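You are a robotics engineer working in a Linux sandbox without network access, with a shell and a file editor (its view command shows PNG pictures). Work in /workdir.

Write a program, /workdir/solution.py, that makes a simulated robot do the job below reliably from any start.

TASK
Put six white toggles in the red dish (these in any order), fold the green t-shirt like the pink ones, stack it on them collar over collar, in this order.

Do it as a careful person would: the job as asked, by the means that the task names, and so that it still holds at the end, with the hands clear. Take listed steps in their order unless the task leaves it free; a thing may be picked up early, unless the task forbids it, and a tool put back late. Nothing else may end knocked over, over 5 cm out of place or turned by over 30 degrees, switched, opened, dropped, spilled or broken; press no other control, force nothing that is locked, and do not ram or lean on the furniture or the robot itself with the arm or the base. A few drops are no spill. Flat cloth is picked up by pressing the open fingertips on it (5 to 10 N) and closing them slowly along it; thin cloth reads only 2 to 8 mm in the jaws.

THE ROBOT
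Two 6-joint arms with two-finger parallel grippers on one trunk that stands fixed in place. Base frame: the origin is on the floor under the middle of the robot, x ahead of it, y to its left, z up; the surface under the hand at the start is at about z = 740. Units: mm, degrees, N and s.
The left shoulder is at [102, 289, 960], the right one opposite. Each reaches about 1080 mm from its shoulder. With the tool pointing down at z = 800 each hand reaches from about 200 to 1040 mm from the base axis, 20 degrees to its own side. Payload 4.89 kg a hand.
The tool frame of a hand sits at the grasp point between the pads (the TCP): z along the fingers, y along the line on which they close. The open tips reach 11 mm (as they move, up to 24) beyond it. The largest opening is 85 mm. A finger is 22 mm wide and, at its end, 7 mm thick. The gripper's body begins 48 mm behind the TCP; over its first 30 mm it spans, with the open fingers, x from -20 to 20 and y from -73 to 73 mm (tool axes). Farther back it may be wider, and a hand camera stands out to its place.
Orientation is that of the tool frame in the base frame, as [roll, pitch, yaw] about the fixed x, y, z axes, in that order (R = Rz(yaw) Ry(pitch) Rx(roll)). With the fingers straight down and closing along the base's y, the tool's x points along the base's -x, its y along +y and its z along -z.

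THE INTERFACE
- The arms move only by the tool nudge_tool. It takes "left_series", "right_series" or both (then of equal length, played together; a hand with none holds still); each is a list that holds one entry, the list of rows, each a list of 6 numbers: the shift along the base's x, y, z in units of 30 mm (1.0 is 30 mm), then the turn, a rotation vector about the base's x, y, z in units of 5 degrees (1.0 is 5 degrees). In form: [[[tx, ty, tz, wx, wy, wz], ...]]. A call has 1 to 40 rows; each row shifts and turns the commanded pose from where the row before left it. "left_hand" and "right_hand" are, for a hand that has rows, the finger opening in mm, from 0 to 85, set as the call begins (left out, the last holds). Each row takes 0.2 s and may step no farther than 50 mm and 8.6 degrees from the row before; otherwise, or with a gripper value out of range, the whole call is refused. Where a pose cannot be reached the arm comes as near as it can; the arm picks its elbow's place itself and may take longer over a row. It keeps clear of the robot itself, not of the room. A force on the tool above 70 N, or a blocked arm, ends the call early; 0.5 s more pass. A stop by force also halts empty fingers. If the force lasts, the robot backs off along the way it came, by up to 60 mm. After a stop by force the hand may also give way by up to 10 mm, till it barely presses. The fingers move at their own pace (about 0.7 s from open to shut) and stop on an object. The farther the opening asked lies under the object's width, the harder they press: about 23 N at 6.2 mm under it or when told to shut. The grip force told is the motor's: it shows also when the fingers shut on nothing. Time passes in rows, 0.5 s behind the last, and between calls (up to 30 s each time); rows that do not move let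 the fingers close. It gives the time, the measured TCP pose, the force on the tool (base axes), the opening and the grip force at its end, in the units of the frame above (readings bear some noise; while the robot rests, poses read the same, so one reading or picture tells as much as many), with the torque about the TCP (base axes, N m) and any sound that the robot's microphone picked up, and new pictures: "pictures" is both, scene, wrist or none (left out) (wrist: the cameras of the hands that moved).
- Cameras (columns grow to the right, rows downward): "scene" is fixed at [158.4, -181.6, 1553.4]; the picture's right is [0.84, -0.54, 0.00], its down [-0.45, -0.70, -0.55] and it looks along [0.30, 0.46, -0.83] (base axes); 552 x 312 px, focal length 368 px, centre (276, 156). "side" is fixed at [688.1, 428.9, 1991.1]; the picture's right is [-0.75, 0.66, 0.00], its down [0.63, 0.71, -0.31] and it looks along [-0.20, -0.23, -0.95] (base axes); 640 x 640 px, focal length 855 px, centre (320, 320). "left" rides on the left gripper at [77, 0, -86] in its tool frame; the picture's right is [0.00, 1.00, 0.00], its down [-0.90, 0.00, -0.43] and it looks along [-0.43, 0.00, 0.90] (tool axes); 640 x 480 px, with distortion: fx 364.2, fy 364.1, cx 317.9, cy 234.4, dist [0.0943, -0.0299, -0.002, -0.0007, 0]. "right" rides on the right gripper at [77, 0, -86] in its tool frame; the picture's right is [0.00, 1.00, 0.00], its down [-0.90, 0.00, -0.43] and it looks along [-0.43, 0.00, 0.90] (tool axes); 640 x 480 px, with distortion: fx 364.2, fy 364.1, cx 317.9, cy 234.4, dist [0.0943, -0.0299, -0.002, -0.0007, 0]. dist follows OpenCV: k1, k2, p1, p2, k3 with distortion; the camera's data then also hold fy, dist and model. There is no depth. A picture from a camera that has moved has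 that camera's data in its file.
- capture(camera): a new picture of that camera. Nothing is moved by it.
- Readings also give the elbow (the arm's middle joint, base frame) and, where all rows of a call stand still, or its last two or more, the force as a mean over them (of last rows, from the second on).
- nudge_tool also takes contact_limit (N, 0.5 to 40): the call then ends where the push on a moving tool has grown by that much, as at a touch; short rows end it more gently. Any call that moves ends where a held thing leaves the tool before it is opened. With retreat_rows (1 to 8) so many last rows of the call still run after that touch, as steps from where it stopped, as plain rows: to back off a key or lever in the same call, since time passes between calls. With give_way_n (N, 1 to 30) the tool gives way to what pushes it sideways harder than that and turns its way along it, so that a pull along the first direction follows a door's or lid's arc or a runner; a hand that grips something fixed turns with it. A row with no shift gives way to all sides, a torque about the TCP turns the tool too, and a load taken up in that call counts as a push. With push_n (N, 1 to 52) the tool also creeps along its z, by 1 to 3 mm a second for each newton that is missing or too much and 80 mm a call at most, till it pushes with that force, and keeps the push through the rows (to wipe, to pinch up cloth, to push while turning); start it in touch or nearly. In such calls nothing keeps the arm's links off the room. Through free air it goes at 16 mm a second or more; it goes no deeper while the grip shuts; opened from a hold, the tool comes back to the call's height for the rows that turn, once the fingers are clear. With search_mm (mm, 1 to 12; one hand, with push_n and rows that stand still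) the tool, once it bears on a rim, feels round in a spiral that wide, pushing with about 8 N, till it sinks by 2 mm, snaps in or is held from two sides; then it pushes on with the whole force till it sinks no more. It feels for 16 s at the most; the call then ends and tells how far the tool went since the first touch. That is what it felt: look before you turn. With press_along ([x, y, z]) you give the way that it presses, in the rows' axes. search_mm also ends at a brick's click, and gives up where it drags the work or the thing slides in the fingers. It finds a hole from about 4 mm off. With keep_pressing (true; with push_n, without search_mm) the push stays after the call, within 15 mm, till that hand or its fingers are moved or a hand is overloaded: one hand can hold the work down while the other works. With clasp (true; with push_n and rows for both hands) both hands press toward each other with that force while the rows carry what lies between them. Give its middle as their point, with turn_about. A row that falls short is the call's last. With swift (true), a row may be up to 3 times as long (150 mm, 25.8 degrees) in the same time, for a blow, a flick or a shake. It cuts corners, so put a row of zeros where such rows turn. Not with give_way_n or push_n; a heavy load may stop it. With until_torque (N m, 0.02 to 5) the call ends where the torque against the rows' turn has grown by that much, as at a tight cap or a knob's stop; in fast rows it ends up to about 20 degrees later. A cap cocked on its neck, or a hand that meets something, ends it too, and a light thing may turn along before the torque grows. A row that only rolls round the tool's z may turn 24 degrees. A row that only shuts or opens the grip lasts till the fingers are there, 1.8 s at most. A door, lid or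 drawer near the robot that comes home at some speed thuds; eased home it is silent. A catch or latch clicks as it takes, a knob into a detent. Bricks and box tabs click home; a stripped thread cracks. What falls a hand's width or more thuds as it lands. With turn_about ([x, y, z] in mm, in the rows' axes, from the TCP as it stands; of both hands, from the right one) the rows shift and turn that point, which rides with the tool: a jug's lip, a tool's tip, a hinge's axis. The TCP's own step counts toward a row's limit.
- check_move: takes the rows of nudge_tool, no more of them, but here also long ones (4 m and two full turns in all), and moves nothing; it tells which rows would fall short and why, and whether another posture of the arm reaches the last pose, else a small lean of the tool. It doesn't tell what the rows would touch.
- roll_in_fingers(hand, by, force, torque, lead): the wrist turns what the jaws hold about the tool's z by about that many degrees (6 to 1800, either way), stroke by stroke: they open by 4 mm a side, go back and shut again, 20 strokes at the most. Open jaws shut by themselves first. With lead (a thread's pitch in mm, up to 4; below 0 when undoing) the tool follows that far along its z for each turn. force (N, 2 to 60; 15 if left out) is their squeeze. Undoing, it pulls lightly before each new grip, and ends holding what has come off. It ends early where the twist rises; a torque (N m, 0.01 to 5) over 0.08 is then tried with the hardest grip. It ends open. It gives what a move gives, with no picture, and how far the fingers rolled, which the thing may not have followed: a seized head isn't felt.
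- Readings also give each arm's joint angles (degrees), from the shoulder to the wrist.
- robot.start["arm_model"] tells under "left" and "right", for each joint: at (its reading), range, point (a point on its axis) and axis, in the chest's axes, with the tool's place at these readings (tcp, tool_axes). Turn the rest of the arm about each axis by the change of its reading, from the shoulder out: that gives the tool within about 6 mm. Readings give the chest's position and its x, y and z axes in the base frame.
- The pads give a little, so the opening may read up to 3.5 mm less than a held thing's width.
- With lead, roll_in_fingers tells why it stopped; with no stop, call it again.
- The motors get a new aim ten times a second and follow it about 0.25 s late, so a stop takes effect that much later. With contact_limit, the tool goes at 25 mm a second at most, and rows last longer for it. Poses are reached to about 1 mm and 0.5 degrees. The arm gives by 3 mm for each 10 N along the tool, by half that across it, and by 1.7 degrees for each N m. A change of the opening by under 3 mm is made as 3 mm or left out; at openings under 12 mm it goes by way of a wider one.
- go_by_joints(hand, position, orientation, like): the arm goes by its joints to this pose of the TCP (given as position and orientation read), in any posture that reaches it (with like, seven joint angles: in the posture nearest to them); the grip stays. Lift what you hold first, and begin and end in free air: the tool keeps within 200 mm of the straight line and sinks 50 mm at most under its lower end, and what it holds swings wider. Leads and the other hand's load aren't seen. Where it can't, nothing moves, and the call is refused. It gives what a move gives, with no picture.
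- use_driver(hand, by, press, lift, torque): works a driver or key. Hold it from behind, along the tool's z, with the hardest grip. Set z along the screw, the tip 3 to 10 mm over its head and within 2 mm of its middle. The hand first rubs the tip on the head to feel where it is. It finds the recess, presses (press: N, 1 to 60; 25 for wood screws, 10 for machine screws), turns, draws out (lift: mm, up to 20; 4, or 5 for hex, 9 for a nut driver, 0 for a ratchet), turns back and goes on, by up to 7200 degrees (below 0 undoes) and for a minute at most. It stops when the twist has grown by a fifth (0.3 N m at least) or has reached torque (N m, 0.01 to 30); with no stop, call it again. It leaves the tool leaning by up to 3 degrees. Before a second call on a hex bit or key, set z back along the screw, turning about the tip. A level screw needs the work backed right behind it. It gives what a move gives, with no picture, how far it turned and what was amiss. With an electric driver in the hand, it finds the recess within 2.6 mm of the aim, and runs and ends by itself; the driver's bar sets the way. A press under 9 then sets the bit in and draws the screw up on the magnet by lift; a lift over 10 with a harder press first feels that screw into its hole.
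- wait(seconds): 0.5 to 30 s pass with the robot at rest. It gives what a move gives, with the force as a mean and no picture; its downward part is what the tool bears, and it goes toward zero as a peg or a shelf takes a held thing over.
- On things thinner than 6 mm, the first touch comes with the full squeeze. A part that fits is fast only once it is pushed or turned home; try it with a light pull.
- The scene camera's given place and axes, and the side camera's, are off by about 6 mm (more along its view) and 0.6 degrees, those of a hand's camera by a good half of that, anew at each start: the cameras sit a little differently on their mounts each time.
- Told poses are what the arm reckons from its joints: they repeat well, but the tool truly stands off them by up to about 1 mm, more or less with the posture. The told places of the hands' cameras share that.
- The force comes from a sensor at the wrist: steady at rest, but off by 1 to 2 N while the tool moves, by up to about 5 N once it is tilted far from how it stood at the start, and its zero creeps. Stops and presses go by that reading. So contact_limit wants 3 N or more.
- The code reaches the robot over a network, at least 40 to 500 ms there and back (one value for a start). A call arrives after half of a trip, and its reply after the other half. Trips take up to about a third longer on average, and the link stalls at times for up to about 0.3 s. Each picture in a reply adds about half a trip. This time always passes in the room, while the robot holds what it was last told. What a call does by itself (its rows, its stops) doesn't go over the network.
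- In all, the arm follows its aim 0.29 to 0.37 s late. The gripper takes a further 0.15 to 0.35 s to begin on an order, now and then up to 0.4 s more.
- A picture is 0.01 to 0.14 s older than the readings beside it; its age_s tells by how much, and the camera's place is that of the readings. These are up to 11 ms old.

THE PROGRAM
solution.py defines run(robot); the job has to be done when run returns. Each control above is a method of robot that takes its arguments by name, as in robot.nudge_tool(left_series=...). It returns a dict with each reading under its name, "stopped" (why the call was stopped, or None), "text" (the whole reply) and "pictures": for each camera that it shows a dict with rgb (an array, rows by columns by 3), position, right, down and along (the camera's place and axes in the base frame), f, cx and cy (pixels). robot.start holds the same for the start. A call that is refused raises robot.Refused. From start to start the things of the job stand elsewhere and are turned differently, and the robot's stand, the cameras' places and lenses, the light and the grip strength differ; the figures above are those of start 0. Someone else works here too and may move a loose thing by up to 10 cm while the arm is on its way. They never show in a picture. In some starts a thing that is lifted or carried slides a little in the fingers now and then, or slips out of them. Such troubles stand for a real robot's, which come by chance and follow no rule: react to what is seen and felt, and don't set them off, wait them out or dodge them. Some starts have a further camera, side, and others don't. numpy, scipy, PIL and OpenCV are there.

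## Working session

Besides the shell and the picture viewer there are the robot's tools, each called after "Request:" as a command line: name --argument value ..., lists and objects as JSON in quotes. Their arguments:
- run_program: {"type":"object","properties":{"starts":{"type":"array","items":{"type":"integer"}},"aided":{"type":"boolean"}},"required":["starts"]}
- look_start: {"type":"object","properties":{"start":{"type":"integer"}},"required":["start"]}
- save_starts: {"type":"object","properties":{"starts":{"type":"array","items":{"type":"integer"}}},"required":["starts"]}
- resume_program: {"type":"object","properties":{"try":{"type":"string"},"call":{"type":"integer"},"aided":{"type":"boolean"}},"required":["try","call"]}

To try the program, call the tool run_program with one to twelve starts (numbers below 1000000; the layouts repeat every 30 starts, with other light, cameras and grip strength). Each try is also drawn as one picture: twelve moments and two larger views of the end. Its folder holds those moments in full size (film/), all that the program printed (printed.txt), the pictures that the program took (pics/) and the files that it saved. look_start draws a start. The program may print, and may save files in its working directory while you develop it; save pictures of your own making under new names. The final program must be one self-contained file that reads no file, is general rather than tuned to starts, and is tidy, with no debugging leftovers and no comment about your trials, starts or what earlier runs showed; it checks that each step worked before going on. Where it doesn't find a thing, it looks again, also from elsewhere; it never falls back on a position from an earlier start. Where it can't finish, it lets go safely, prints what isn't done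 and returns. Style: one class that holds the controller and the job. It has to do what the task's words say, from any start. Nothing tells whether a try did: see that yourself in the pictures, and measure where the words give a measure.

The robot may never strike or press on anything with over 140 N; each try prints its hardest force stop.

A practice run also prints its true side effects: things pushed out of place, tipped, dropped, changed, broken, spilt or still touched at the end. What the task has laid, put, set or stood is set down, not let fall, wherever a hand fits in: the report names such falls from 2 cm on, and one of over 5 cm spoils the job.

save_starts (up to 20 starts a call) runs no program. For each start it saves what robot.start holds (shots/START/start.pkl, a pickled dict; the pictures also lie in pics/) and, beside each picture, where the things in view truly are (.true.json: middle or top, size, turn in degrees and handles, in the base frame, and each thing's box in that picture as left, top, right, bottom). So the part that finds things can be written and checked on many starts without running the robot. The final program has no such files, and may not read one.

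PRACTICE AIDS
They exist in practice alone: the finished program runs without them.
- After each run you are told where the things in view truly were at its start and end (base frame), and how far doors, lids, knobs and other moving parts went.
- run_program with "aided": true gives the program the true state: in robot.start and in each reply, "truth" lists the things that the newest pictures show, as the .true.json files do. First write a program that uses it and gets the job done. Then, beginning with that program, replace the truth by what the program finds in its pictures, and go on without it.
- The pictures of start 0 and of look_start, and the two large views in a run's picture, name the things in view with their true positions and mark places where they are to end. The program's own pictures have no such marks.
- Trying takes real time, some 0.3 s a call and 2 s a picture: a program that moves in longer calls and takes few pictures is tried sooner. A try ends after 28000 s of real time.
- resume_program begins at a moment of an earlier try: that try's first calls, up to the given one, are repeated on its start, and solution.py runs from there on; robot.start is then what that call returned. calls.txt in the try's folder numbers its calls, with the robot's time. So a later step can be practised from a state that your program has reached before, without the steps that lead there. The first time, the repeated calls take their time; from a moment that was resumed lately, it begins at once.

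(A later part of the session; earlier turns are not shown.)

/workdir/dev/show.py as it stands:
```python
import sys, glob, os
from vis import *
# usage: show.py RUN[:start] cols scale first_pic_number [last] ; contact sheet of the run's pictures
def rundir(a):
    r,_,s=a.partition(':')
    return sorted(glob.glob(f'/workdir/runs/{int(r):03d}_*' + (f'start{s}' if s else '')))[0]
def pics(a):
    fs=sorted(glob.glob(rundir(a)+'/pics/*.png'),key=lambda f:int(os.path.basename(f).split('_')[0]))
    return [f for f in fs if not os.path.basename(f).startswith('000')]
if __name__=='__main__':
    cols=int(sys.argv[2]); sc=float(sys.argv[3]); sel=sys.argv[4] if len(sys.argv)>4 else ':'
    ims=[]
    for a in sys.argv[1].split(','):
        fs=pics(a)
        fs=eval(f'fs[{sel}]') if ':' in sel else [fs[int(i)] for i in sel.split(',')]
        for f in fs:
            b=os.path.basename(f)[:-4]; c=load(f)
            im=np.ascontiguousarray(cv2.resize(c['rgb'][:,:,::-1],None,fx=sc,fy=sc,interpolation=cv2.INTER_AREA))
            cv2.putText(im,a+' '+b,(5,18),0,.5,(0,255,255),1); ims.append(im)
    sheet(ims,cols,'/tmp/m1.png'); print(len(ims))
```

Request:
run_program --starts '[60,73,74,76,78,65]' --aided true

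```text
start 60: the program ran to its end; ended at 307 s after 156 calls; force stops 0; side effects: none; picture: runs/019_start60/film.png
truly, at the start (base frame, mm): white toggle middle [515.0, 110.0, 752.0], turned -160.0 degrees; red dish middle [621.0, 434.0, 757.0], turned -89.0 degrees; white toggle middle [445.0, 40.0, 752.0], turned -50.0 degrees; white toggle middle [309.0, 50.0, 752.0], turned -131.0 degrees; white toggle middle [301.0, 174.0, 752.0], turned -87.0 degrees; white toggle middle [464.0, 182.0, 752.0], turned -108.0 degrees; white toggle middle [385.0, 115.0, 752.0], turned -10.0 degrees; green t-shirt middle [445.0, 110.0, 742.0], its own corners (two of the hem, then the upper outer ends) [[240.0, -41.0, 742.0], [240.0, 261.0, 743.0], [546.0, 340.0, 743.0], [546.0, -120.0, 743.0]], the middle of its top edge [625.0, 110.0, 742.0], 100% lying open; folded pink t-shirt middle [353.0, 443.0, 770.0], turned -82.0 degrees; folded pink t-shirt middle [348.0, 439.0, 750.0], turned -84.0 degrees; brown mailer left lid wing middle [530.0, -290.0, 741.0], turned to 0.0 degrees (shut 90.0, open 0.0); brown mailer left inner wall middle [355.0, -201.0, 741.0], turned to 0.0 degrees (shut 90.0, open 0.0); brown mailer left back ear middle [442.0, -280.0, 741.0], turned to 0.0 degrees (shut 90.0, open 0.0); brown mailer left wall top middle [355.0, -235.0, 741.0], turned to 0.0 degrees (shut 90.0, open 0.0)
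truly, at the end (base frame, mm): white toggle middle [647.0, 388.0, 753.0], turned -86.0 degrees; red dish middle [621.0, 434.0, 757.0], turned -89.0 degrees; white toggle middle [599.0, 386.0, 753.0], turned -86.0 degrees; white toggle middle [645.0, 476.0, 753.0], turned -84.0 degrees; white toggle middle [594.0, 475.0, 753.0], turned -85.0 degrees; white toggle middle [648.0, 434.0, 753.0], turned -87.0 degrees; white toggle middle [596.0, 433.0, 753.0], turned -88.0 degrees; green t-shirt middle [351.0, 435.0, 792.0], its own corners (two of the hem, then the upper outer ends) [[422.0, 498.0, 791.0], [443.0, 391.0, 790.0], [373.0, 413.0, 786.0], [386.0, 420.0, 796.0]], the middle of its top edge [444.0, 454.0, 787.0], 30% lying open; folded pink t-shirt middle [353.0, 443.0, 770.0], turned -82.0 degrees; folded pink t-shirt middle [348.0, 439.0, 750.0], turned -84.0 degrees; brown mailer left back ear middle [442.0, -280.0, 741.0], turned to 0.0 degrees (shut 90.0, open 0.0); brown mailer back wall middle [443.0, -390.0, 741.0], turned to -0.0 degrees (shut 90.0, open 0.0); brown mailer middle [355.0, -390.0, 741.0], turned -90.0 degrees; brown mailer left outer wall middle [355.0, -270.0, 741.0], turned to -0.0 degrees (shut 90.0, open 0.0); brown mailer left wall top middle [355.0, -235.0, 741.0], turned to 0.0 degrees (shut 90.0, open 0.0); brown mailer left lid wing middle [530.0, -290.0, 741.0], turned to 0.0 degrees (shut 90.0, open 0.0)
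truly, parts that move: brown mailer left lid wing turns from 90 (shut) to 0 (open) degrees: 0 at the start, 0 to 0 on the way, 0 at the end; brown mailer left inner wall turns from 90 (shut) to 0 (open) degrees: 0 at the start, 0 to 0 on the way, 0 at the end; brown mailer left back ear turns from 90 (shut) to 0 (open) degrees: 0 at the start, 0 to 0 on the way, 0 at the end; brown mailer left wall top turns from 90 (shut) to 0 (open) degrees: 0 at the start, 0 to 0 on the way, 0 at the end; brown mailer back wall turns from 90 (shut) to 0 (open) degrees: -0 at the start, -0 to -0 on the way, -0 at the end; brown mailer left outer wall turns from 90 (shut) to 0 (open) degrees: -0 at the start, -0 to -0 on the way, -0 at the end; brown mailer lid turns from 90 (shut) to 0 (open) degrees: -0 at the start, -0 to -0 on the way, -0 at the end; brown mailer left front ear turns from 90 (shut) to 0 (open) degrees: -0 at the start, -0 to -0 on the way, -0 at the end

start 73: the program ran to its end; ended at 241 s after 113 calls; force stops 0; side effects: none; picture: runs/019_start73/film.png
truly, at the start (base frame, mm): white toggle middle [315.0, 200.0, 752.0], turned -125.0 degrees; red dish middle [683.0, 597.0, 757.0], turned 18.0 degrees; white toggle middle [445.0, 190.0, 752.0], turned -50.0 degrees; white toggle middle [515.0, 258.0, 752.0], turned 175.0 degrees; white toggle middle [449.0, 336.0, 752.0], turned -97.0 degrees; white toggle middle [307.0, 322.0, 752.0], turned -69.0 degrees; white toggle middle [389.0, 259.0, 752.0], turned -15.0 degrees; green t-shirt middle [445.0, 260.0, 742.0], its own corners (two of the hem, then the upper outer ends) [[240.0, 109.0, 742.0], [240.0, 411.0, 743.0], [546.0, 490.0, 743.0], [546.0, 30.0, 743.0]],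 the middle of its top edge [625.0, 260.0, 742.0], 100% lying open; folded pink t-shirt middle [347.0, 593.0, 770.0], turned -86.0 degrees; folded pink t-shirt middle [343.0, 586.0, 750.0], turned -89.0 degrees; brown mailer left inner wall middle [355.0, -51.0, 741.0], turned to 0.0 degrees (shut 90.0, open 0.0); brown mailer left wall top middle [355.0, -85.0, 741.0], turned to 0.0 degrees (shut 90.0, open 0.0); brown mailer left back ear middle [442.0, -130.0, 741.0], turned to 0.0 degrees (shut 90.0, open 0.0); brown mailer left lid wing middle [530.0, -140.0, 741.0], turned to 0.0 degrees (shut 90.0, open 0.0); brown mailer left outer wall middle [355.0, -120.0, 741.0], turned to -0.0 degrees (shut 90.0, open 0.0); brown mailer left front ear middle [268.0, -130.0, 741.0], turned to -0.0 degrees (shut 90.0, open 0.0)
truly, at the end (base frame, mm): white toggle middle [648.0, 558.0, 753.0], turned 18.0 degrees; red dish middle [683.0, 597.0, 757.0], turned 18.0 degrees; white toggle middle [635.0, 611.0, 753.0], turned -162.0 degrees; white toggle middle [736.0, 584.0, 753.0], turned 20.0 degrees; white toggle middle [713.0, 636.0, 753.0], turned 19.0 degrees; white toggle middle [696.0, 568.0, 753.0], turned 20.0 degrees; white toggle middle [678.0, 616.0, 753.0], turned 17.0 degrees; green t-shirt middle [445.0, 260.0, 742.0], its own corners (two of the hem, then the upper outer ends) [[240.0, 109.0, 742.0], [240.0, 411.0, 743.0], [546.0, 490.0, 743.0], [546.0, 30.0, 743.0]], the middle of its top edge [625.0, 260.0, 742.0], 100% lying open; brown mailer right back ear middle [442.0, -350.0, 741.0], turned to 0.0 degrees (shut 90.0, open 0.0); brown mailer right outer wall middle [355.0, -360.0, 741.0], turned to -0.0 degrees (shut 90.0, open 0.0); brown mailer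 right wall top middle [355.0, -395.0, 741.0], turned to 0.0 degrees (shut 90.0, open 0.0); brown mailer back wall middle [443.0, -240.0, 741.0], turned to -0.0 degrees (shut 90.0, open 0.0); brown mailer right lid wing middle [530.0, -340.0, 741.0], turned to 0.0 degrees (shut 90.0, open 0.0); brown mailer middle [355.0, -240.0, 741.0], turned -90.0 degrees; brown mailer right inner wall middle [355.0, -429.0, 741.0], turned to 0.0 degrees (shut 90.0, open 0.0); brown mailer lid middle [529.0, -240.0, 741.0], turned to -0.0 degrees (shut 90.0, open 0.0)
truly, parts that move: brown mailer left inner wall turns from 90 (shut) to 0 (open) degrees: 0 at the start, 0 to 0 on the way, 0 at the end; brown mailer left wall top turns from 90 (shut) to 0 (open) degrees: 0 at the start, 0 to 0 on the way, 0 at the end; brown mailer left back ear turns from 90 (shut) to 0 (open) degrees: 0 at the start, 0 to 0 on the way, 0 at the end; brown mailer left lid wing turns from 90 (shut) to 0 (open) degrees: 0 at the start, 0 to 0 on the way, 0 at the end; brown mailer left outer wall turns from 90 (shut) to 0 (open) degrees: -0 at the start, -0 to -0 on the way, -0 at the end; brown mailer left front ear turns from 90 (shut) to 0 (open) degrees: -0 at the start, -0 to -0 on the way, -0 at the end; brown mailer right back ear turns from 90 (shut) to 0 (open) degrees: 0 at the start, 0 to 0 on the way, 0 at the end; brown mailer right outer wall turns from 90 (shut) to 0 (open) degrees: -0 at the start, -0 to -0 on the way, -0 at the end
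the arms cannot reach the shirt

start 74: the program ran to its end; ended at 318 s after 152 calls; force stops 0; side effects: none; picture: runs/019_start74/film.png
truly, at the start (base frame, mm): white toggle middle [598.0, 183.0, 752.0], turned -106.0 degrees; red dish middle [744.0, 500.0, 757.0], turned -180.0 degrees; white toggle middle [574.0, -74.0, 749.0], turned -158.0 degrees; white toggle middle [455.0, 180.0, 752.0], turned -70.0 degrees; white toggle middle [591.0, 37.0, 752.0], turned -48.0 degrees; white toggle middle [665.0, 110.0, 752.0], turned -160.0 degrees; white toggle middle [541.0, 111.0, 752.0], turned -4.0 degrees; green t-shirt middle [595.0, 110.0, 742.0], its own corners (two of the hem, then the upper outer ends) [[390.0, -41.0, 742.0], [390.0, 260.0, 743.0], [696.0, 340.0, 743.0], [696.0, -120.0, 743.0]], the middle of its top edge [775.0, 110.0, 742.0], 100% lying open; brown mailer left inner wall middle [505.0, -201.0, 741.0], turned to 0.0 degrees (shut 90.0, open 0.0); brown mailer left wall top middle [505.0, -235.0, 741.0], turned to 0.0 degrees (shut 90.0, open 0.0); folded pink t-shirt middle [507.0, 444.0, 770.0], turned -84.0 degrees; brown mailer left outer wall middle [505.0, -270.0, 741.0], turned to -0.0 degrees (shut 90.0, open 0.0); brown mailer left back ear middle [592.0, -280.0, 741.0], turned to 0.0 degrees (shut 90.0, open 0.0); folded pink t-shirt middle [503.0, 439.0, 750.0], turned -87.0 degrees; brown mailer left front ear middle [418.0, -280.0, 741.0], turned to -0.0 degrees (shut 90.0, open 0.0); brown mailer left lid wing middle [680.0, -290.0, 741.0], turned to 0.0 degrees (shut 90.0, open 0.0)
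truly, at the end (base frame, mm): white toggle middle [697.0, 474.0, 753.0], turned -3.0 degrees; red dish middle [744.0, 500.0, 757.0], turned -180.0 degrees; white toggle middle [704.0, 528.0, 753.0], turned -15.0 degrees; white toggle middle [787.0, 476.0, 753.0], turned 3.0 degrees; white toggle middle [783.0, 531.0, 753.0], turned 0.0 degrees; white toggle middle [742.0, 476.0, 753.0], turned 0.0 degrees; white toggle middle [742.0, 530.0, 753.0], turned 2.0 degrees; green t-shirt middle [498.0, 443.0, 793.0], its own corners (two of the hem, then the upper outer ends) [[574.0, 510.0, 792.0], [576.0, 424.0, 789.0], [515.0, 440.0, 785.0], [528.0, 413.0, 795.0]], the middle of its top edge [597.0, 454.0, 782.0], 28% lying open; folded pink t-shirt middle [507.0, 444.0, 770.0], turned -84.0 degrees; folded pink t-shirt middle [503.0, 439.0, 750.0], turned -87.0 degrees; brown mailer left front ear middle [418.0, -280.0, 741.0], turned to -0.0 degrees (shut 90.0, open 0.0); brown mailer front wall middle [417.0, -390.0, 741.0], turned to 0.0 degrees (shut 90.0, open 0.0); brown mailer left outer wall middle [505.0, -270.0, 741.0], turned to -0.0 degrees (shut 90.0, open 0.0); brown mailer middle [505.0, -390.0, 741.0], turned -90.0 degrees; brown mailer left wall top middle [505.0, -235.0, 741.0], turned to 0.0 degrees (shut 90.0, open 0.0); brown mailer left inner wall middle [505.0, -201.0, 741.0], turned to 0.0 degrees (shut 90.0, open 0.0)
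truly, parts that move: brown mailer left inner wall turns from 90 (shut) to 0 (open) degrees: 0 at the start, 0 to 0 on the way, 0 at the end; brown mailer left wall top turns from 90 (shut) to 0 (open) degrees: 0 at the start, 0 to 0 on the way, 0 at the end; brown mailer left outer wall turns from 90 (shut) to 0 (open) degrees: -0 at the start, -0 to -0 on the way, -0 at the end; brown mailer left back ear turns from 90 (shut) to 0 (open) degrees: 0 at the start, 0 to 0 on the way, 0 at the end; brown mailer left front ear turns from 90 (shut) to 0 (open) degrees: -0 at the start, -0 to -0 on the way, -0 at the end; brown mailer left lid wing turns from 90 (shut) to 0 (open) degrees: 0 at the start, 0 to 0 on the way, 0 at the end; brown mailer front wall turns from 90 (shut) to 0 (open) degrees: 0 at the start, 0 to 0 on the way, 0 at the end; brown mailer right front ear turns from 90 (shut) to 0 (open) degrees: -0 at the start, -0 to -0 on the way, -0 at the end

start 76: the program ran to its end; ended at 344 s after 154 calls; force stops 0; side effects: none; picture: runs/019_start76/film.png
truly, at the start (base frame, mm): white toggle middle [515.0, 50.0, 752.0], turned -125.0 degrees; red dish middle [867.0, 429.0, 757.0], turned -135.0 degrees; white toggle middle [655.0, 185.0, 752.0], turned -105.0 degrees; white toggle middle [505.0, 187.0, 752.0], turned -71.0 degrees; white toggle middle [585.0, 115.0, 752.0], turned -10.0 degrees; white toggle middle [715.0, 110.0, 752.0], turned -160.0 degrees; white toggle middle [641.0, 36.0, 752.0], turned -58.0 degrees; green t-shirt middle [645.0, 110.0, 742.0], its own corners (two of the hem, then the upper outer ends) [[440.0, -41.0, 742.0], [440.0, 260.0, 743.0], [746.0, 340.0, 743.0], [746.0, -120.0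, 743.0]], the middle of its top edge [825.0, 110.0, 742.0], 100% lying open; folded pink t-shirt middle [541.0, 444.0, 770.0], turned -93.0 degrees; folded pink t-shirt middle [535.0, 437.0, 750.0], turned -96.0 degrees; brown mailer left inner wall middle [555.0, -201.0, 741.0], turned to 0.0 degrees (shut 90.0, open 0.0); brown mailer left wall top middle [555.0, -235.0, 741.0], turned to 0.0 degrees (shut 90.0, open 0.0); brown mailer left outer wall middle [555.0, -270.0, 741.0], turned to -0.0 degrees (shut 90.0, open 0.0); brown mailer left front ear middle [468.0, -280.0, 741.0], turned to -0.0 degrees (shut 90.0, open 0.0); brown mailer left back ear middle [642.0, -280.0, 741.0], turned to 0.0 degrees (shut 90.0, open 0.0); brown mailer left lid wing middle [730.0, -290.0, 741.0], turned to 0.0 degrees (shut 90.0, open 0.0)
truly, at the end (base frame, mm): white toggle middle [854.0, 379.0, 753.0], turned -135.0 degrees; red dish middle [867.0, 429.0, 757.0], turned -135.0 degrees; white toggle middle [817.0, 414.0, 753.0], turned -135.0 degrees; white toggle middle [914.0, 439.0, 753.0], turned -135.0 degrees; white toggle middle [880.0, 478.0, 753.0], turned -138.0 degrees; white toggle middle [884.0, 412.0, 753.0], turned -135.0 degrees; white toggle middle [849.0, 448.0, 753.0], turned -134.0 degrees; green t-shirt middle [530.0, 445.0, 792.0], its own corners (two of the hem, then the upper outer ends) [[607.0, 488.0, 790.0], [592.0, 392.0, 790.0], [568.0, 482.0, 789.0], [562.0, 415.0, 791.0]], the middle of its top edge [632.0, 456.0, 782.0], 30% lying open; folded pink t-shirt middle [541.0, 444.0, 770.0], turned -93.0 degrees; folded pink t-shirt middle [535.0, 437.0, 750.0], turned -96.0 degrees; brown mailer left front ear middle [468.0, -280.0, 741.0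], turned to -0.0 degrees (shut 90.0, open 0.0); brown mailer front wall middle [467.0, -390.0, 741.0], turned to 0.0 degrees (shut 90.0, open 0.0); brown mailer left outer wall middle [555.0, -270.0, 741.0], turned to -0.0 degrees (shut 90.0, open 0.0); brown mailer middle [555.0, -390.0, 741.0], turned -90.0 degrees; brown mailer left wall top middle [555.0, -235.0, 741.0], turned to 0.0 degrees (shut 90.0, open 0.0); brown mailer right front ear middle [468.0, -500.0, 741.0], turned to -0.0 degrees (shut 90.0, open 0.0)
truly, parts that move: brown mailer left inner wall turns from 90 (shut) to 0 (open) degrees: 0 at the start, 0 to 0 on the way, 0 at the end; brown mailer left wall top turns from 90 (shut) to 0 (open) degrees: 0 at the start, 0 to 0 on the way, 0 at the end; brown mailer left outer wall turns from 90 (shut) to 0 (open) degrees: -0 at the start, -0 to -0 on the way, -0 at the end; brown mailer left front ear turns from 90 (shut) to 0 (open) degrees: -0 at the start, -0 to -0 on the way, -0 at the end; brown mailer left back ear turns from 90 (shut) to 0 (open) degrees: 0 at the start, 0 to 0 on the way, 0 at the end; brown mailer left lid wing turns from 90 (shut) to 0 (open) degrees: 0 at the start, 0 to 0 on the way, 0 at the end; brown mailer front wall turns from 90 (shut) to 0 (open) degrees: 0 at the start, 0 to 0 on the way, 0 at the end; brown mailer back wall turns from 90 (shut) to 0 (open) degrees: -0 at the start, -0 to -0 on the way, -0 at the end

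start 78: the program ran to its end; ended at 300 s after 165 calls; force stops 0; side effects: none; picture: runs/019_start78/film.png
truly, at the start (base frame, mm): white toggle middle [435.0, 315.0, 752.0], turned -10.0 degrees; red dish middle [746.0, 630.0, 757.0], turned -152.0 degrees; white toggle middle [355.0, 388.0, 752.0], turned -70.0 degrees; white toggle middle [505.0, 385.0, 752.0], turned -105.0 degrees; white toggle middle [565.0, 310.0, 752.0], turned -160.0 degrees; white toggle middle [495.0, 240.0, 752.0], turned -50.0 degrees; white toggle middle [365.0, 250.0, 752.0], turned -125.0 degrees; green t-shirt middle [495.0, 310.0, 742.0], its own corners (two of the hem, then the upper outer ends) [[290.0, 159.0, 742.0], [290.0, 461.0, 743.0], [596.0, 540.0, 743.0], [596.0, 80.0, 743.0]], the middle of its top edge [675.0, 310.0, 742.0], 100% lying open; folded pink t-shirt middle [416.0, 637.0, 770.0], turned -93.0 degrees; folded pink t-shirt middle [410.0, 630.0, 750.0], turned -96.0 degrees; brown mailer left lid wing middle [580.0, -90.0, 741.0], turned to 0.0 degrees (shut 90.0, open 0.0); brown mailer left back ear middle [492.0, -80.0, 741.0], turned to 0.0 degrees (shut 90.0, open 0.0); brown mailer left inner wall middle [405.0, -1.0, 741.0], turned to 0.0 degrees (shut 90.0, open 0.0); brown mailer left wall top middle [405.0, -35.0, 741.0], turned to 0.0 degrees (shut 90.0, open 0.0); brown mailer left outer wall middle [405.0, -70.0, 741.0], turned to -0.0 degrees (shut 90.0, open 0.0); brown mailer lid middle [579.0, -190.0, 741.0], turned to -0.0 degrees (shut 90.0, open 0.0)
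truly, at the end (base frame, mm): white toggle middle [720.0, 587.0, 753.0], turned -150.0 degrees; red dish middle [744.0, 630.0, 757.0], turned -152.0 degrees; white toggle middle [692.0, 629.0, 753.0], turned -149.0 degrees; white toggle middle [796.0, 628.0, 753.0], turned -154.0 degrees; white toggle middle [772.0, 675.0, 753.0], turned -154.0 degrees; white toggle middle [757.0, 610.0, 753.0], turned -152.0 degrees; white toggle middle [732.0, 653.0, 753.0], turned -153.0 degrees; green t-shirt middle [406.0, 595.0, 784.0], its own corners (two of the hem, then the upper outer ends) [[492.0, 516.0, 761.0], [421.0, 488.0, 751.0], [473.0, 549.0, 793.0], [428.0, 606.0, 790.0]], the middle of its top edge [504.0, 638.0, 782.0], 35% lying open; folded pink t-shirt middle [416.0, 637.0, 770.0], turned -93.0 degrees; folded pink t-shirt middle [410.0, 630.0, 750.0], turned -96.0 degrees; brown mailer right wall top middle [404.0, -345.0, 742.0], turned to -0.0 degrees (shut 90.0, open 0.0); brown mailer right outer wall middle [404.0, -311.0, 742.0], turned to 0.0 degrees (shut 90.0, open 0.0); brown mailer right inner wall middle [404.0, -380.0, 742.0], turned to -0.0 degrees (shut 90.0, open 0.0); brown mailer right back ear middle [491.0, -301.0, 742.0], turned to 0.0 degrees (shut 90.0, open 0.0); brown mailer right front ear middle [318.0, -300.0, 741.0], turned to -0.0 degrees (shut 90.0, open 0.0); brown mailer middle [405.0, -191.0, 741.0], turned -90.0 degrees
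truly, parts that move: brown mailer left lid wing turns from 90 (shut) to 0 (open) degrees: 0 at the start, 0 to 0 on the way, 0 at the end; brown mailer left back ear turns from 90 (shut) to 0 (open) degrees: 0 at the start, 0 to 0 on the way, 0 at the end; brown mailer left inner wall turns from 90 (shut) to 0 (open) degrees: 0 at the start, 0 to 0 on the way, -0 at the end; brown mailer left wall top turns from 90 (shut) to 0 (open) degrees: 0 at the start, 0 to 0 on the way, -0 at the end; brown mailer left outer wall turns from 90 (shut) to 0 (open) degrees: -0 at the start, -0 to -0 on the way, 0 at the end; brown mailer lid turns from 90 (shut) to 0 (open) degrees: -0 at the start, -0 to -0 on the way, -0 at the end; brown mailer right back ear turns from 90 (shut) to 0 (open) degrees: 0 at the start, 0 to 0 on the way, 0 at the end; brown mailer back wall turns from 90 (shut) to 0 (open) degrees: -0 at the start, -0 to -0 on the way, 0 at the end

start 65: the program ran to its end; ended at 253 s after 111 calls; force stops 0; side effects: none; picture: runs/019_start65/film.png
truly, at the start (base frame, mm): white toggle middle [535.0, 115.0, 752.0], turned -10.0 degrees; red dish middle [851.0, 336.0, 757.0], turned -162.0 degrees; white toggle middle [665.0, 110.0, 752.0], turned -160.0 degrees; white toggle middle [455.0, 180.0, 752.0], turned -70.0 degrees; white toggle middle [465.0, 50.0, 752.0], turned -125.0 degrees; white toggle middle [595.0, 40.0, 752.0], turned -50.0 degrees; white toggle middle [605.0, 185.0, 752.0], turned -105.0 degrees; green t-shirt middle [595.0, 110.0, 742.0], its own corners (two of the hem, then the upper outer ends) [[390.0, -41.0, 742.0], [390.0, 260.0, 743.0], [696.0, 340.0, 743.0], [696.0, -120.0, 743.0]],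 the middle of its top edge [775.0, 110.0, 742.0], 100% lying open; folded pink t-shirt middle [508.0, 454.0, 770.0], turned -92.0 degrees; folded pink t-shirt middle [502.0, 447.0, 750.0], turned -95.0 degrees; brown mailer left inner wall middle [505.0, -201.0, 741.0], turned to 0.0 degrees (shut 90.0, open 0.0); brown mailer left wall top middle [505.0, -235.0, 741.0], turned to 0.0 degrees (shut 90.0, open 0.0); brown mailer left outer wall middle [505.0, -270.0, 741.0], turned to -0.0 degrees (shut 90.0, open 0.0); brown mailer left back ear middle [592.0, -280.0, 741.0], turned to 0.0 degrees (shut 90.0, open 0.0); brown mailer left front ear middle [418.0, -280.0, 741.0], turned to -0.0 degrees (shut 90.0, open 0.0); brown mailer left lid wing middle [680.0, -290.0, 741.0], turned to 0.0 degrees (shut 90.0, open 0.0)
truly, at the end (base frame, mm): white toggle middle [816.0, 296.0, 753.0], turned 15.0 degrees; red dish middle [851.0, 336.0, 757.0], turned -162.0 degrees; white toggle middle [806.0, 348.0, 753.0], turned 18.0 degrees; white toggle middle [902.0, 328.0, 753.0], turned 22.0 degrees; white toggle middle [882.0, 372.0, 753.0], turned 18.0 degrees; white toggle middle [881.0, 373.0, 771.0], turned 19.0 degrees; white toggle middle [859.0, 312.0, 753.0], turned 17.0 degrees; green t-shirt middle [595.0, 110.0, 742.0], its own corners (two of the hem, then the upper outer ends) [[390.0, -41.0, 742.0], [390.0, 261.0, 743.0], [696.0, 340.0, 743.0], [696.0, -121.0, 743.0]], the middle of its top edge [775.0, 110.0, 742.0], 100% lying open; brown mailer left front ear middle [418.0, -280.0, 741.0], turned to -0.0 degrees (shut 90.0, open 0.0); brown mailer front wall middle [417.0, -390.0, 741.0], turned to 0.0 degrees (shut 90.0, open 0.0); brown mailer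 left outer wall middle [505.0, -270.0, 741.0], turned to -0.0 degrees (shut 90.0, open 0.0); brown mailer middle [505.0, -390.0, 741.0], turned -90.0 degrees; brown mailer left wall top middle [505.0, -235.0, 741.0], turned to 0.0 degrees (shut 90.0, open 0.0); brown mailer left inner wall middle [505.0, -201.0, 741.0], turned to 0.0 degrees (shut 90.0, open 0.0); brown mailer right front ear middle [418.0, -500.0, 741.0], turned to -0.0 degrees (shut 90.0, open 0.0); brown mailer left back ear middle [592.0, -280.0, 741.0], turned to 0.0 degrees (shut 90.0, open 0.0)
truly, parts that move: brown mailer left inner wall turns from 90 (shut) to 0 (open) degrees: 0 at the start, 0 to 0 on the way, 0 at the end; brown mailer left wall top turns from 90 (shut) to 0 (open) degrees: 0 at the start, 0 to 0 on the way, 0 at the end; brown mailer left outer wall turns from 90 (shut) to 0 (open) degrees: -0 at the start, -0 to -0 on the way, -0 at the end; brown mailer left back ear turns from 90 (shut) to 0 (open) degrees: 0 at the start, 0 to 0 on the way, 0 at the end; brown mailer left front ear turns from 90 (shut) to 0 (open) degrees: -0 at the start, -0 to -0 on the way, -0 at the end; brown mailer left lid wing turns from 90 (shut) to 0 (open) degrees: 0 at the start, 0 to 0 on the way, 0 at the end; brown mailer front wall turns from 90 (shut) to 0 (open) degrees: 0 at the start, 0 to 0 on the way, 0 at the end; brown mailer right front ear turns from 90 (shut) to 0 (open) degrees: -0 at the start, -0 to -0 on the way, -0 at the end
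a pose is out of reach
```

```bash
cd /workdir/runs && for s in 60 73 74 76 78 65; do echo == $s; grep -E "SURVEY|DRAG|SHIRT|MEAS|STOP|TROUBLE|Error|DISHMOVED|reach" 019_start$s/log.txt | cut -c1-330; done; grep -E "DISH|TOG" 019_start65/log.txt | cut -c1-200; cd ../dev; python show.py 19:60,19:74,19:76,19:78 2 1 -1:
```

```text
== 60
SURVEY [-0.16, 1.62, -0.13, 0.05, 0.26, -0.01] 584.8 [[439.9, 108.0], -0.2, 394.1, 454.2] [[622.5, 434.2], 1.0, 128.6, 159.4] [[352.5, 439.5], 6.8, 187.3, 178.0]
SHIRT [[437.1, 108.1], -0.2, 391.8, 451.0] area 127088
DRAG 60
SHIRT [[437.0, 108.6], -0.2, 391.9, 451.9] area 127077
SHIRT [[430.0, 96.1], 1.2, 389.2, 318.3] area 97141
SHIRT [[430.4, 95.5], 1.2, 389.8, 319.2] area 97458
SHIRT [[429.2, 50.5], 1.0, 390.3, 185.4] area 68525
SHIRT [[429.7, 50.8], 1.0, 388.7, 184.0] area 67661
SHIRT [[343.5, 49.9], -1.5, 188.7, 189.0] area 33263
MEAS pink [[352.5, 442.2], 7.8, 189.3, 173.6]
SHIRT [[344.9, 50.8], -0.8, 190.9, 188.6] area 33145
MEAS pink [[352.6, 442.0], 7.8, 189.2, 173.8]
SHIRT [[393.8, 171.1], 8.0, 192.9, 186.5] area 33560
MEAS green [[356.4, 436.9], 10.2, 193.3, 191.0]
== 73
SURVEY [-1.26, 2.34, -2.02, 0.53, -0.53, -0.01] 735.7 [[428.6, 262.2], 0.2, 391.5, 450.7] [[682.3, 597.4], 18.5, 159.4, 129.4] [[345.1, 588.2], 2.8, 187.9, 177.0]
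DISHMOVED
DISHMOVED
SHIRT [[435.6, 259.6], 0.2, 391.1, 452.0] area 127027
TROUBLE Traceback (most recent call last):
    r = super().room_needed(); say('DRAG', r); return r
    raise RuntimeError("the arms cannot reach the shirt")
RuntimeError: the arms cannot reach the shirt
== 74
SURVEY [-0.12, -0.55, 2.74, 0.25, -0.31, -0.0] 583.8 [[581.9, 111.0], 0.0, 395.2, 455.5] [[742.4, 499.3], 0.0, 158.6, 130.1] [[504.0, 439.7], 4.5, 189.0, 178.1]
SHIRT [[584.3, 107.9], 0.0, 391.7, 450.7] area 127192
DRAG 0
SHIRT [[584.1, 108.6], 0.0, 391.6, 451.5] area 127189
SHIRT [[580.6, 152.0], 0.2, 391.1, 323.3] area 99432
SHIRT [[580.7, 151.6], 0.2, 391.3, 324.2] area 99914
SHIRT [[579.7, 98.4], 1.2, 390.4, 179.7] area 66284
SHIRT [[579.4, 99.1], 1.2, 388.8, 178.7] area 65447
SHIRT [[490.1, 96.6], -1.0, 196.3, 179.6] area 32507
MEAS pink [[504.3, 442.6], 5.2, 189.6, 174.0]
SHIRT [[492.1, 97.3], -1.0, 196.7, 177.5] area 32546
MEAS pink [[504.3, 442.4], 5.5, 189.3, 173.9]
SHIRT [[529.7, 168.2], 5.2, 195.0, 177.5] area 32096
MEAS green [[505.7, 439.1], 6.2, 197.1, 182.3]
== 76
SURVEY [-0.13, 2.69, 3.47, -0.17, 0.2, -0.02] 583.5 [[638.4, 104.9], 0.0, 392.4, 452.9] [[865.9, 429.6], -45.0, 128.0, 158.4] [[540.4, 440.7], -4.5, 186.5, 175.5]
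SHIRT [[635.0, 109.3], 0.0, 387.5, 446.4] area 124394
DRAG 0
SHIRT [[635.0, 109.2], 0.0, 387.3, 446.5] area 124320
SHIRT [[634.5, 155.9], -0.2, 385.5, 311.4] area 94639
SHIRT [[634.8, 156.0], -0.2, 385.7, 312.3] area 94947
SHIRT [[633.4, 107.8], -0.5, 386.7, 179.2] area 66160
SHIRT [[633.1, 108.6], -0.5, 384.0, 178.0] area 65211
SHIRT [[533.0, 111.1], -0.5, 199.4, 185.6] area 33752
MEAS pink [[539.7, 442.8], -3.5, 186.9, 171.9]
SHIRT [[533.8, 110.7], -1.0, 200.7, 183.9] area 33680
MEAS pink [[539.5, 442.8], -3.5, 186.6, 171.7]
SHIRT [[524.9, 170.7], -2.8, 201.5, 184.1] area 33687
MEAS green [[539.7, 445.6], -3.2, 201.0, 199.5]
== 78
SURVEY [3.58, 0.72, 2.67, 0.19, -0.11, -0.02] 786.6 [[488.9, 310.5], 0.2, 394.4, 455.1] [[745.5, 631.8], 28.8, 159.6, 129.4] [[413.4, 633.5], -4.0, 187.9, 176.5]
SHIRT [[485.4, 309.5], 0.2, 390.7, 452.1] area 126699
DRAG 140
SHIRT [[485.7, 309.6], 0.2, 391.1, 451.2] area 126744
SHIRT [[482.9, 215.3], 1.2, 390.8, 322.4] area 98459
SHIRT [[483.0, 215.3], 1.2, 389.7, 322.3] area 98588
SHIRT [[479.8, 163.9], 3.0, 391.3, 178.2] area 66170
SHIRT [[479.2, 164.3], 3.0, 389.0, 177.2] area 65401
SHIRT [[377.5, 164.6], 4.5, 199.9, 184.7] area 34099
MEAS pink [[414.0, 636.5], -3.2, 189.1, 173.2]
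SHIRT [[379.8, 164.5], 4.0, 202.4, 184.1] area 34396
MEAS pink [[413.9, 636.2], -3.0, 188.7, 173.2]
SHIRT [[403.1, 361.4], -1.5, 201.8, 185.3] area 34041
MEAS green [[429.9, 601.1], -26.8, 202.1, 268.2]
== 65
SURVEY [-6.01, 1.08, 5.61, 0.39, -0.14, 0.01] 582.2 [[580.3, 109.8], 0.0, 396.1, 456.7] [[850.5, 335.3], 18.2, 158.4, 129.0] [[507.4, 448.9], -3.2, 187.6, 175.8]
  253.3 14 50  l [813.9, 60.1, 1029.0, -83.3, 0.3, 9.7] F -0.1 w 50.4 0.1 STOP a pose is out of reach
['left hand out of reach, approached as far as the arm can: row 4 (row 4: joint 3 at its end (1 is at the shoulder); short by 11.0 mm and 1.0 degrees)']
TROUBLE Traceback (most recent call last):
    raise RuntimeError(stopped)
RuntimeError: a pose is out of reach
TOG [([595.0, 38.0], -141), ([461.0, 54.0], 145), ([536.0, 113.0], 82), ([669.0, 115.0], 109), ([451.0, 183.0], -161), ([605.0, 191.0], 165)]
TOG [([661.0, 113.0], 111), ([596.0, 187.0], 161), ([587.0, 35.0], -140), ([528.0, 110.0], 80), ([454.0, 51.0], 145), ([443.0, 180.0], -160)]
DISH [[851.8, 334.5], 18.2, 158.8, 129.0] 0
TOG [([665.0, 112.0], 111), ([599.0, 184.0], 152), ([592.0, 34.0], -140), ([535.0, 108.0], 80), ([461.0, 49.0], 144), ([450.0, 176.0], -160)]
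TOG [([593.0, 33.0], -135), ([665.0, 109.0], 113), ([536.0, 112.0], 87)]
DISH [[851.9, 334.6], 18.2, 158.7, 129.0] 1
TOG [([600.0, 184.0], 162), ([592.0, 34.0], -143), ([534.0, 108.0], 79), ([461.0, 50.0], 145), ([450.0, 176.0], -159)]
TOG [([596.0, 34.0], -137), ([604.0, 184.0], 165), ([535.0, 110.0], 81)]
DISH [[852.2, 334.5], 18.2, 158.7, 129.0] 2
TOG [([592.0, 34.0], -141), ([534.0, 108.0], 79), ([462.0, 48.0], 145), ([450.0, 176.0], -160)]
TOG [([448.0, 179.0], -145), ([535.0, 112.0], 80), ([594.0, 37.0], -142), ([462.0, 50.0], 147)]
DISH [[852.0, 334.5], 18.2, 158.8, 129.0] 3
TOG [([592.0, 33.0], -140), ([461.0, 49.0], 146), ([450.0, 176.0], -159)]
TOG [([594.0, 38.0], -140)]
DISH [[852.1, 334.6], 18.2, 158.7, 128.9] 4
TOG [([461.0, 50.0], 145), ([450.0, 177.0], -160)]
TOG [([454.0, 179.0], -160), ([463.0, 52.0], 154), ([342.0, 242.0], 96)]
DISH [[852.3, 334.4], 18.8, 158.9, 129.2] 3
DISH [[852.1, 334.5], 18.8, 158.8, 129.2] 3
DISH [[852.1, 334.4], 18.8, 158.7, 129.1] 4
DISH [[852.0, 334.5], 18.2, 158.7, 129.0] 4
TOG [([461.0, 50.0], 145)]
TOG [([465.0, 50.0], 145)]
DISH [[852.1, 334.5], 18.2, 158.7, 129.0] 5
TOG []
TOG [([859.0, -261.0], 119)]
4
```

View /tmp/m1.png

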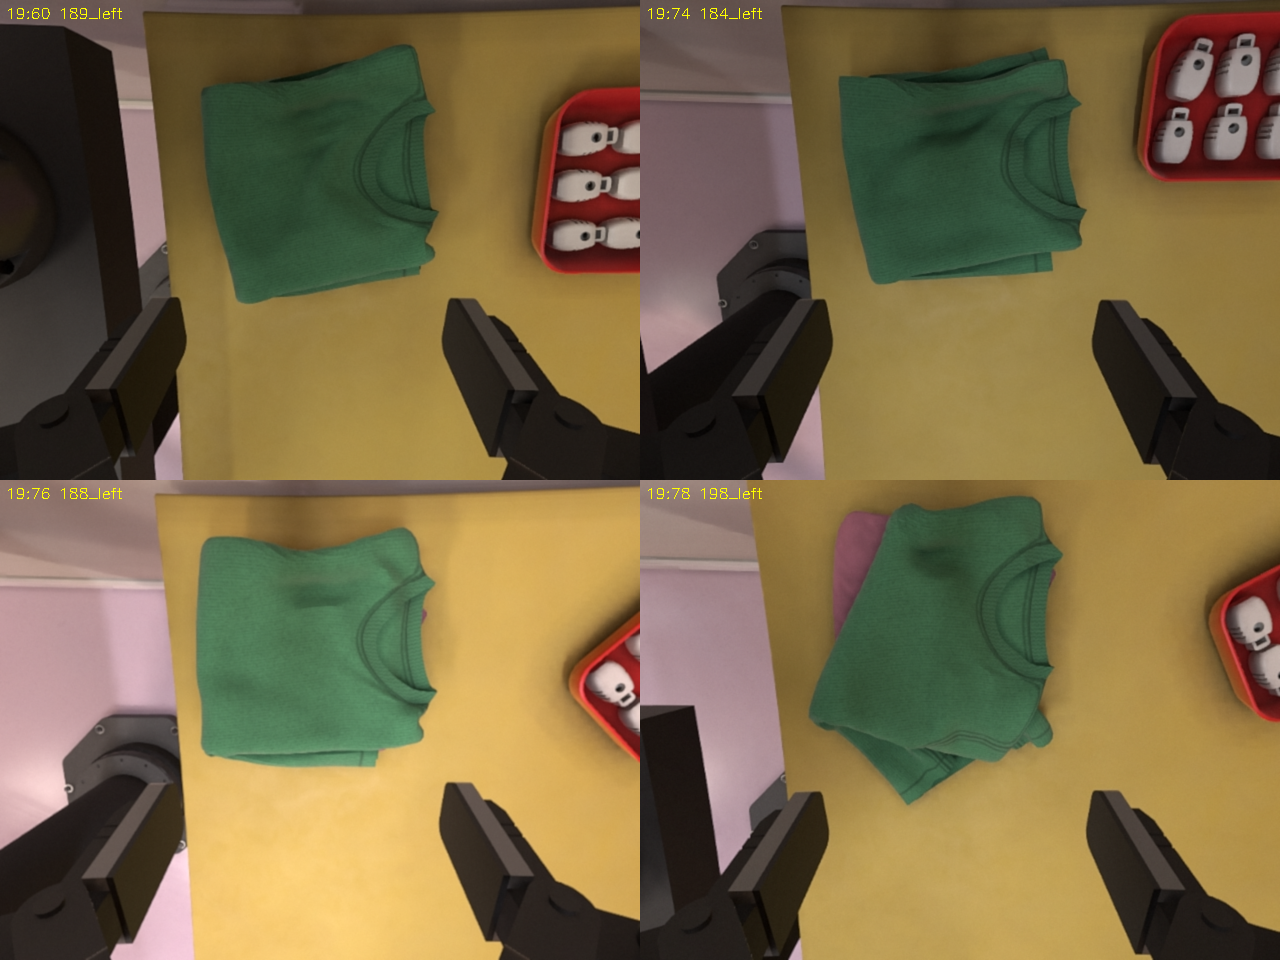

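```bash
cd /workdir/runs && tail -32 019_start78/log.txt | cut -c1-260; echo; tail -12 019_start74/log.txt | cut -c1-460;  cd ../dev; python show.py 19:78 4 0.6 -12:; cp /tmp/m1.png /tmp/m2.png; python show.py 19:65 4 0.6 -16:
```

```text
  234.8 26 None  l [328.4, 222.4, 762.3, -87.2, -2.9, -0.3] F 2.0 w 4.0 26.3 r [340.6, 92.2, 762.5, 92.8, -3.2, 0.0] F 1.1 w 3.6 26.6 
  236.4 1 24  l [328.4, 222.4, 762.3, -87.2, -2.9, -0.3] F 0.0 w 24.1 0.1 r [340.6, 92.3, 762.3, 92.8, -3.3, 0.0] F 0.0 w 23.7 0.2 
  238.9 9 None  l [278.9, 218.3, 776.5, -86.7, -2.9, -0.4] F -1.2 w 24.1 0.0 r [291.6, 89.6, 776.1, 92.8, -3.0, -0.4] F -0.1 w 23.7 0.0 
  242.7 15 85.0  l [477.3, 164.7, 1135.5, -0.1, -13.2, 0.2] F -1.2 w 85.2 0.1 r [420.2, -329.5, 999.9, 0.4, 0.3, 0.1] F -0.7 w 84.8 0.1 
SHIRT [[377.5, 164.6], 4.5, 199.9, 184.7] area 34099
TRUE {'centre': [387.0, 164.0, 751.0], 'corners': [[481.0, 84.0, 746.0], [462.0, 257.0, 743.0], [281.0, 226.0, 759.0], [305.0, 70.0, 759.0]], 'top_z': 771.0, 'own_corners': [[309.0, 121.0, 750.0], [320.0, 196.0, 748.0], [350.0, 113.0, 751.0], [356.0, 194.0, 75
  246.4 14 85.0  l [412.9, 603.0, 985.7, -90.1, -0.4, 13.0] F -0.1 w 85.2 0.0 
MEAS pink [[414.0, 636.5], -3.2, 189.1, 173.2]
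  250.2 14 85.0  l [394.4, 164.1, 944.9, -0.0, -13.2, 0.3] F -1.6 w 85.2 0.1 
SHIRT [[379.8, 164.5], 4.0, 202.4, 184.1] area 34396
TRUE {'centre': [387.0, 164.0, 751.0], 'corners': [[481.0, 84.0, 746.0], [462.0, 257.0, 743.0], [281.0, 226.0, 759.0], [305.0, 70.0, 759.0]], 'top_z': 771.0, 'own_corners': [[309.0, 121.0, 750.0], [320.0, 196.0, 748.0], [350.0, 113.0, 751.0], [356.0, 194.0, 75
  255.0 15 80  l [379.9, 164.5, 741.7, -86.1, -0.1, -0.0] F -0.5 w 80.3 0.0 
  256.3 3 None {'push_n': 5} l [379.9, 164.7, 737.5, -86.1, -0.1, -0.1] F 2.9 w 80.9 1.5 
  257.6 3 None {'push_n': 5} l [380.0, 164.5, 736.9, -86.1, 0.0, -0.1] F 4.3 w 80.9 1.8 
  264.0 28 None {'push_n': 5} l [399.2, 362.1, 735.7, 89.7, 0.4, -0.0] F 5.6 w 81.6 2.8 
  265.1 2 None  l [398.0, 361.9, 793.0, 89.7, 0.5, -0.0] F -1.0 w 80.3 0.1 
  271.3 27 85.0  l [415.2, 607.6, 985.3, -89.7, 0.3, 13.2] F 0.0 w 85.2 0.1 
MEAS pink [[413.9, 636.2], -3.0, 188.7, 173.2]
  275.0 14 85.0  l [415.4, 362.4, 945.9, 0.0, -13.0, -0.1] F -1.2 w 85.2 0.1 
SHIRT [[403.1, 361.4], -1.5, 201.8, 185.3] area 34041
TRUE {'centre': [394.0, 365.0, 751.0], 'corners': [[497.0, 294.0, 765.0], [487.0, 450.0, 758.0], [310.0, 452.0, 746.0], [308.0, 280.0, 743.0]], 'top_z': 771.0, 'own_corners': [[476.0, 400.0, 750.0], [457.0, 326.0, 748.0], [436.0, 412.0, 752.0], [423.0, 331.0, 
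  278.0 7 56.0  l [406.7, 439.5, 746.8, -1.6, -0.1, 0.0] F 0.9 w 56.4 0.1 
  279.3 3 None {'push_n': 8.0} l [407.1, 439.5, 744.5, -1.6, -0.0, -0.1] F 5.6 w 56.8 1.6 
  281.6 3 0 {'push_n': 8.0} l [408.1, 439.7, 748.6, -1.7, 0.4, 0.2] F 7.9 w 5.2 17.3 
  288.4 30 None  l [416.4, 701.6, 795.0, -2.6, -0.4, -0.1] F 0.3 w 4.8 17.6 
  290.2 8 None {'contact_limit': 3} l [416.3, 701.5, 786.0, -2.6, -0.4, -0.1] F 1.5 w 4.8 17.0 TOUCH
  291.5 1 30  l [416.3, 701.9, 785.9, -2.6, -0.4, -0.1] F 0.5 w 30.0 0.0 
  293.5 6 None  l [416.3, 701.4, 845.6, -2.6, -0.4, -0.1] F -1.2 w 30.0 0.1 
  297.1 14 85.0  l [413.8, 606.2, 985.0, -90.2, -0.2, 12.9] F -0.8 w 85.2 0.1 
  299.3 6 85.0  l [429.9, 572.2, 985.5, -90.1, -0.2, 12.9] F -0.6 w 85.2 0.0 
MEAS green [[429.9, 601.1], -26.8, 202.1, 268.2]
TRUE {'centre': [406.0, 595.0, 784.0], 'corners': [[520.0, 531.0, 767.0], [487.0, 726.0, 781.0], [299.0, 554.0, 794.0], [375.0, 447.0, 749.0]], 'top_z': 816.0, 'own_corners': [[492.0, 516.0, 761.0], [421.0, 488.0, 751.0], [473.0, 549.0, 793.0], [428.0, 606.0, 

SHIRT [[529.7, 168.2], 5.2, 195.0, 177.5] area 32096
TRUE {'centre': [523.0, 168.0, 752.0], 'corners': [[627.0, 102.0, 760.0], [605.0, 263.0, 748.0], [431.0, 245.0, 760.0], [450.0, 76.0, 745.0]], 'top_z': 775.0, 'own_corners': [[601.0, 222.0, 750.0], [602.0, 149.0, 749.0], [542.0, 163.0, 745.0], [551.0, 131.0, 755.0]], 'lies_open': 0.28, 'neck': [621.0, 169.0, 742.0]}
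  296.9 7 56.0  l [522.8, 242.4, 746.2, 5.5, 0.1, 0.0] F 0.1 w 56.4 0.1 
  298.2 3 None {'push_n': 8.0} l [523.1, 242.1, 741.9, 5.5, 0.2, -0.3] F 5.9 w 57.2 1.3 
  301.4 3 0 {'push_n': 8.0} l [523.3, 241.6, 747.8, 5.3, 0.2, 0.0] F 8.2 w 7.2 21.4 
  308.2 30 None  l [497.5, 504.4, 795.7, 5.9, -0.4, 20.0] F 1.1 w 6.8 19.8 
  309.5 8 None {'contact_limit': 3} l [497.4, 504.4, 793.3, 5.9, -0.5, 20.0] F 2.0 w 6.8 20.6 TOUCH
  311.0 1 30  l [497.2, 504.9, 793.2, 5.9, -0.4, 20.1] F 0.5 w 29.6 0.0 
  313.0 6 None  l [497.7, 504.8, 852.4, 5.9, -0.4, 20.1] F -1.3 w 29.6 0.1 
  318.1 18 85.0  l [504.5, 412.2, 987.0, -90.1, -0.2, 12.9] F -1.2 w 84.8 0.0 
MEAS green [[505.7, 439.1], 6.2, 197.1, 182.3]
TRUE {'centre': [498.0, 443.0, 793.0], 'corners': [[588.0, 357.0, 791.0], [570.0, 540.0, 791.0], [410.0, 518.0, 801.0], [427.0, 346.0, 788.0]], 'top_z': 824.0, 'own_corners': [[574.0, 510.0, 792.0], [576.0, 424.0, 789.0], [515.0, 440.0, 785.0], [528.0, 413.0, 795.0]], 'lies_open': 0.28, 'neck': [597.0, 454.0, 782.0]}
12
16
```

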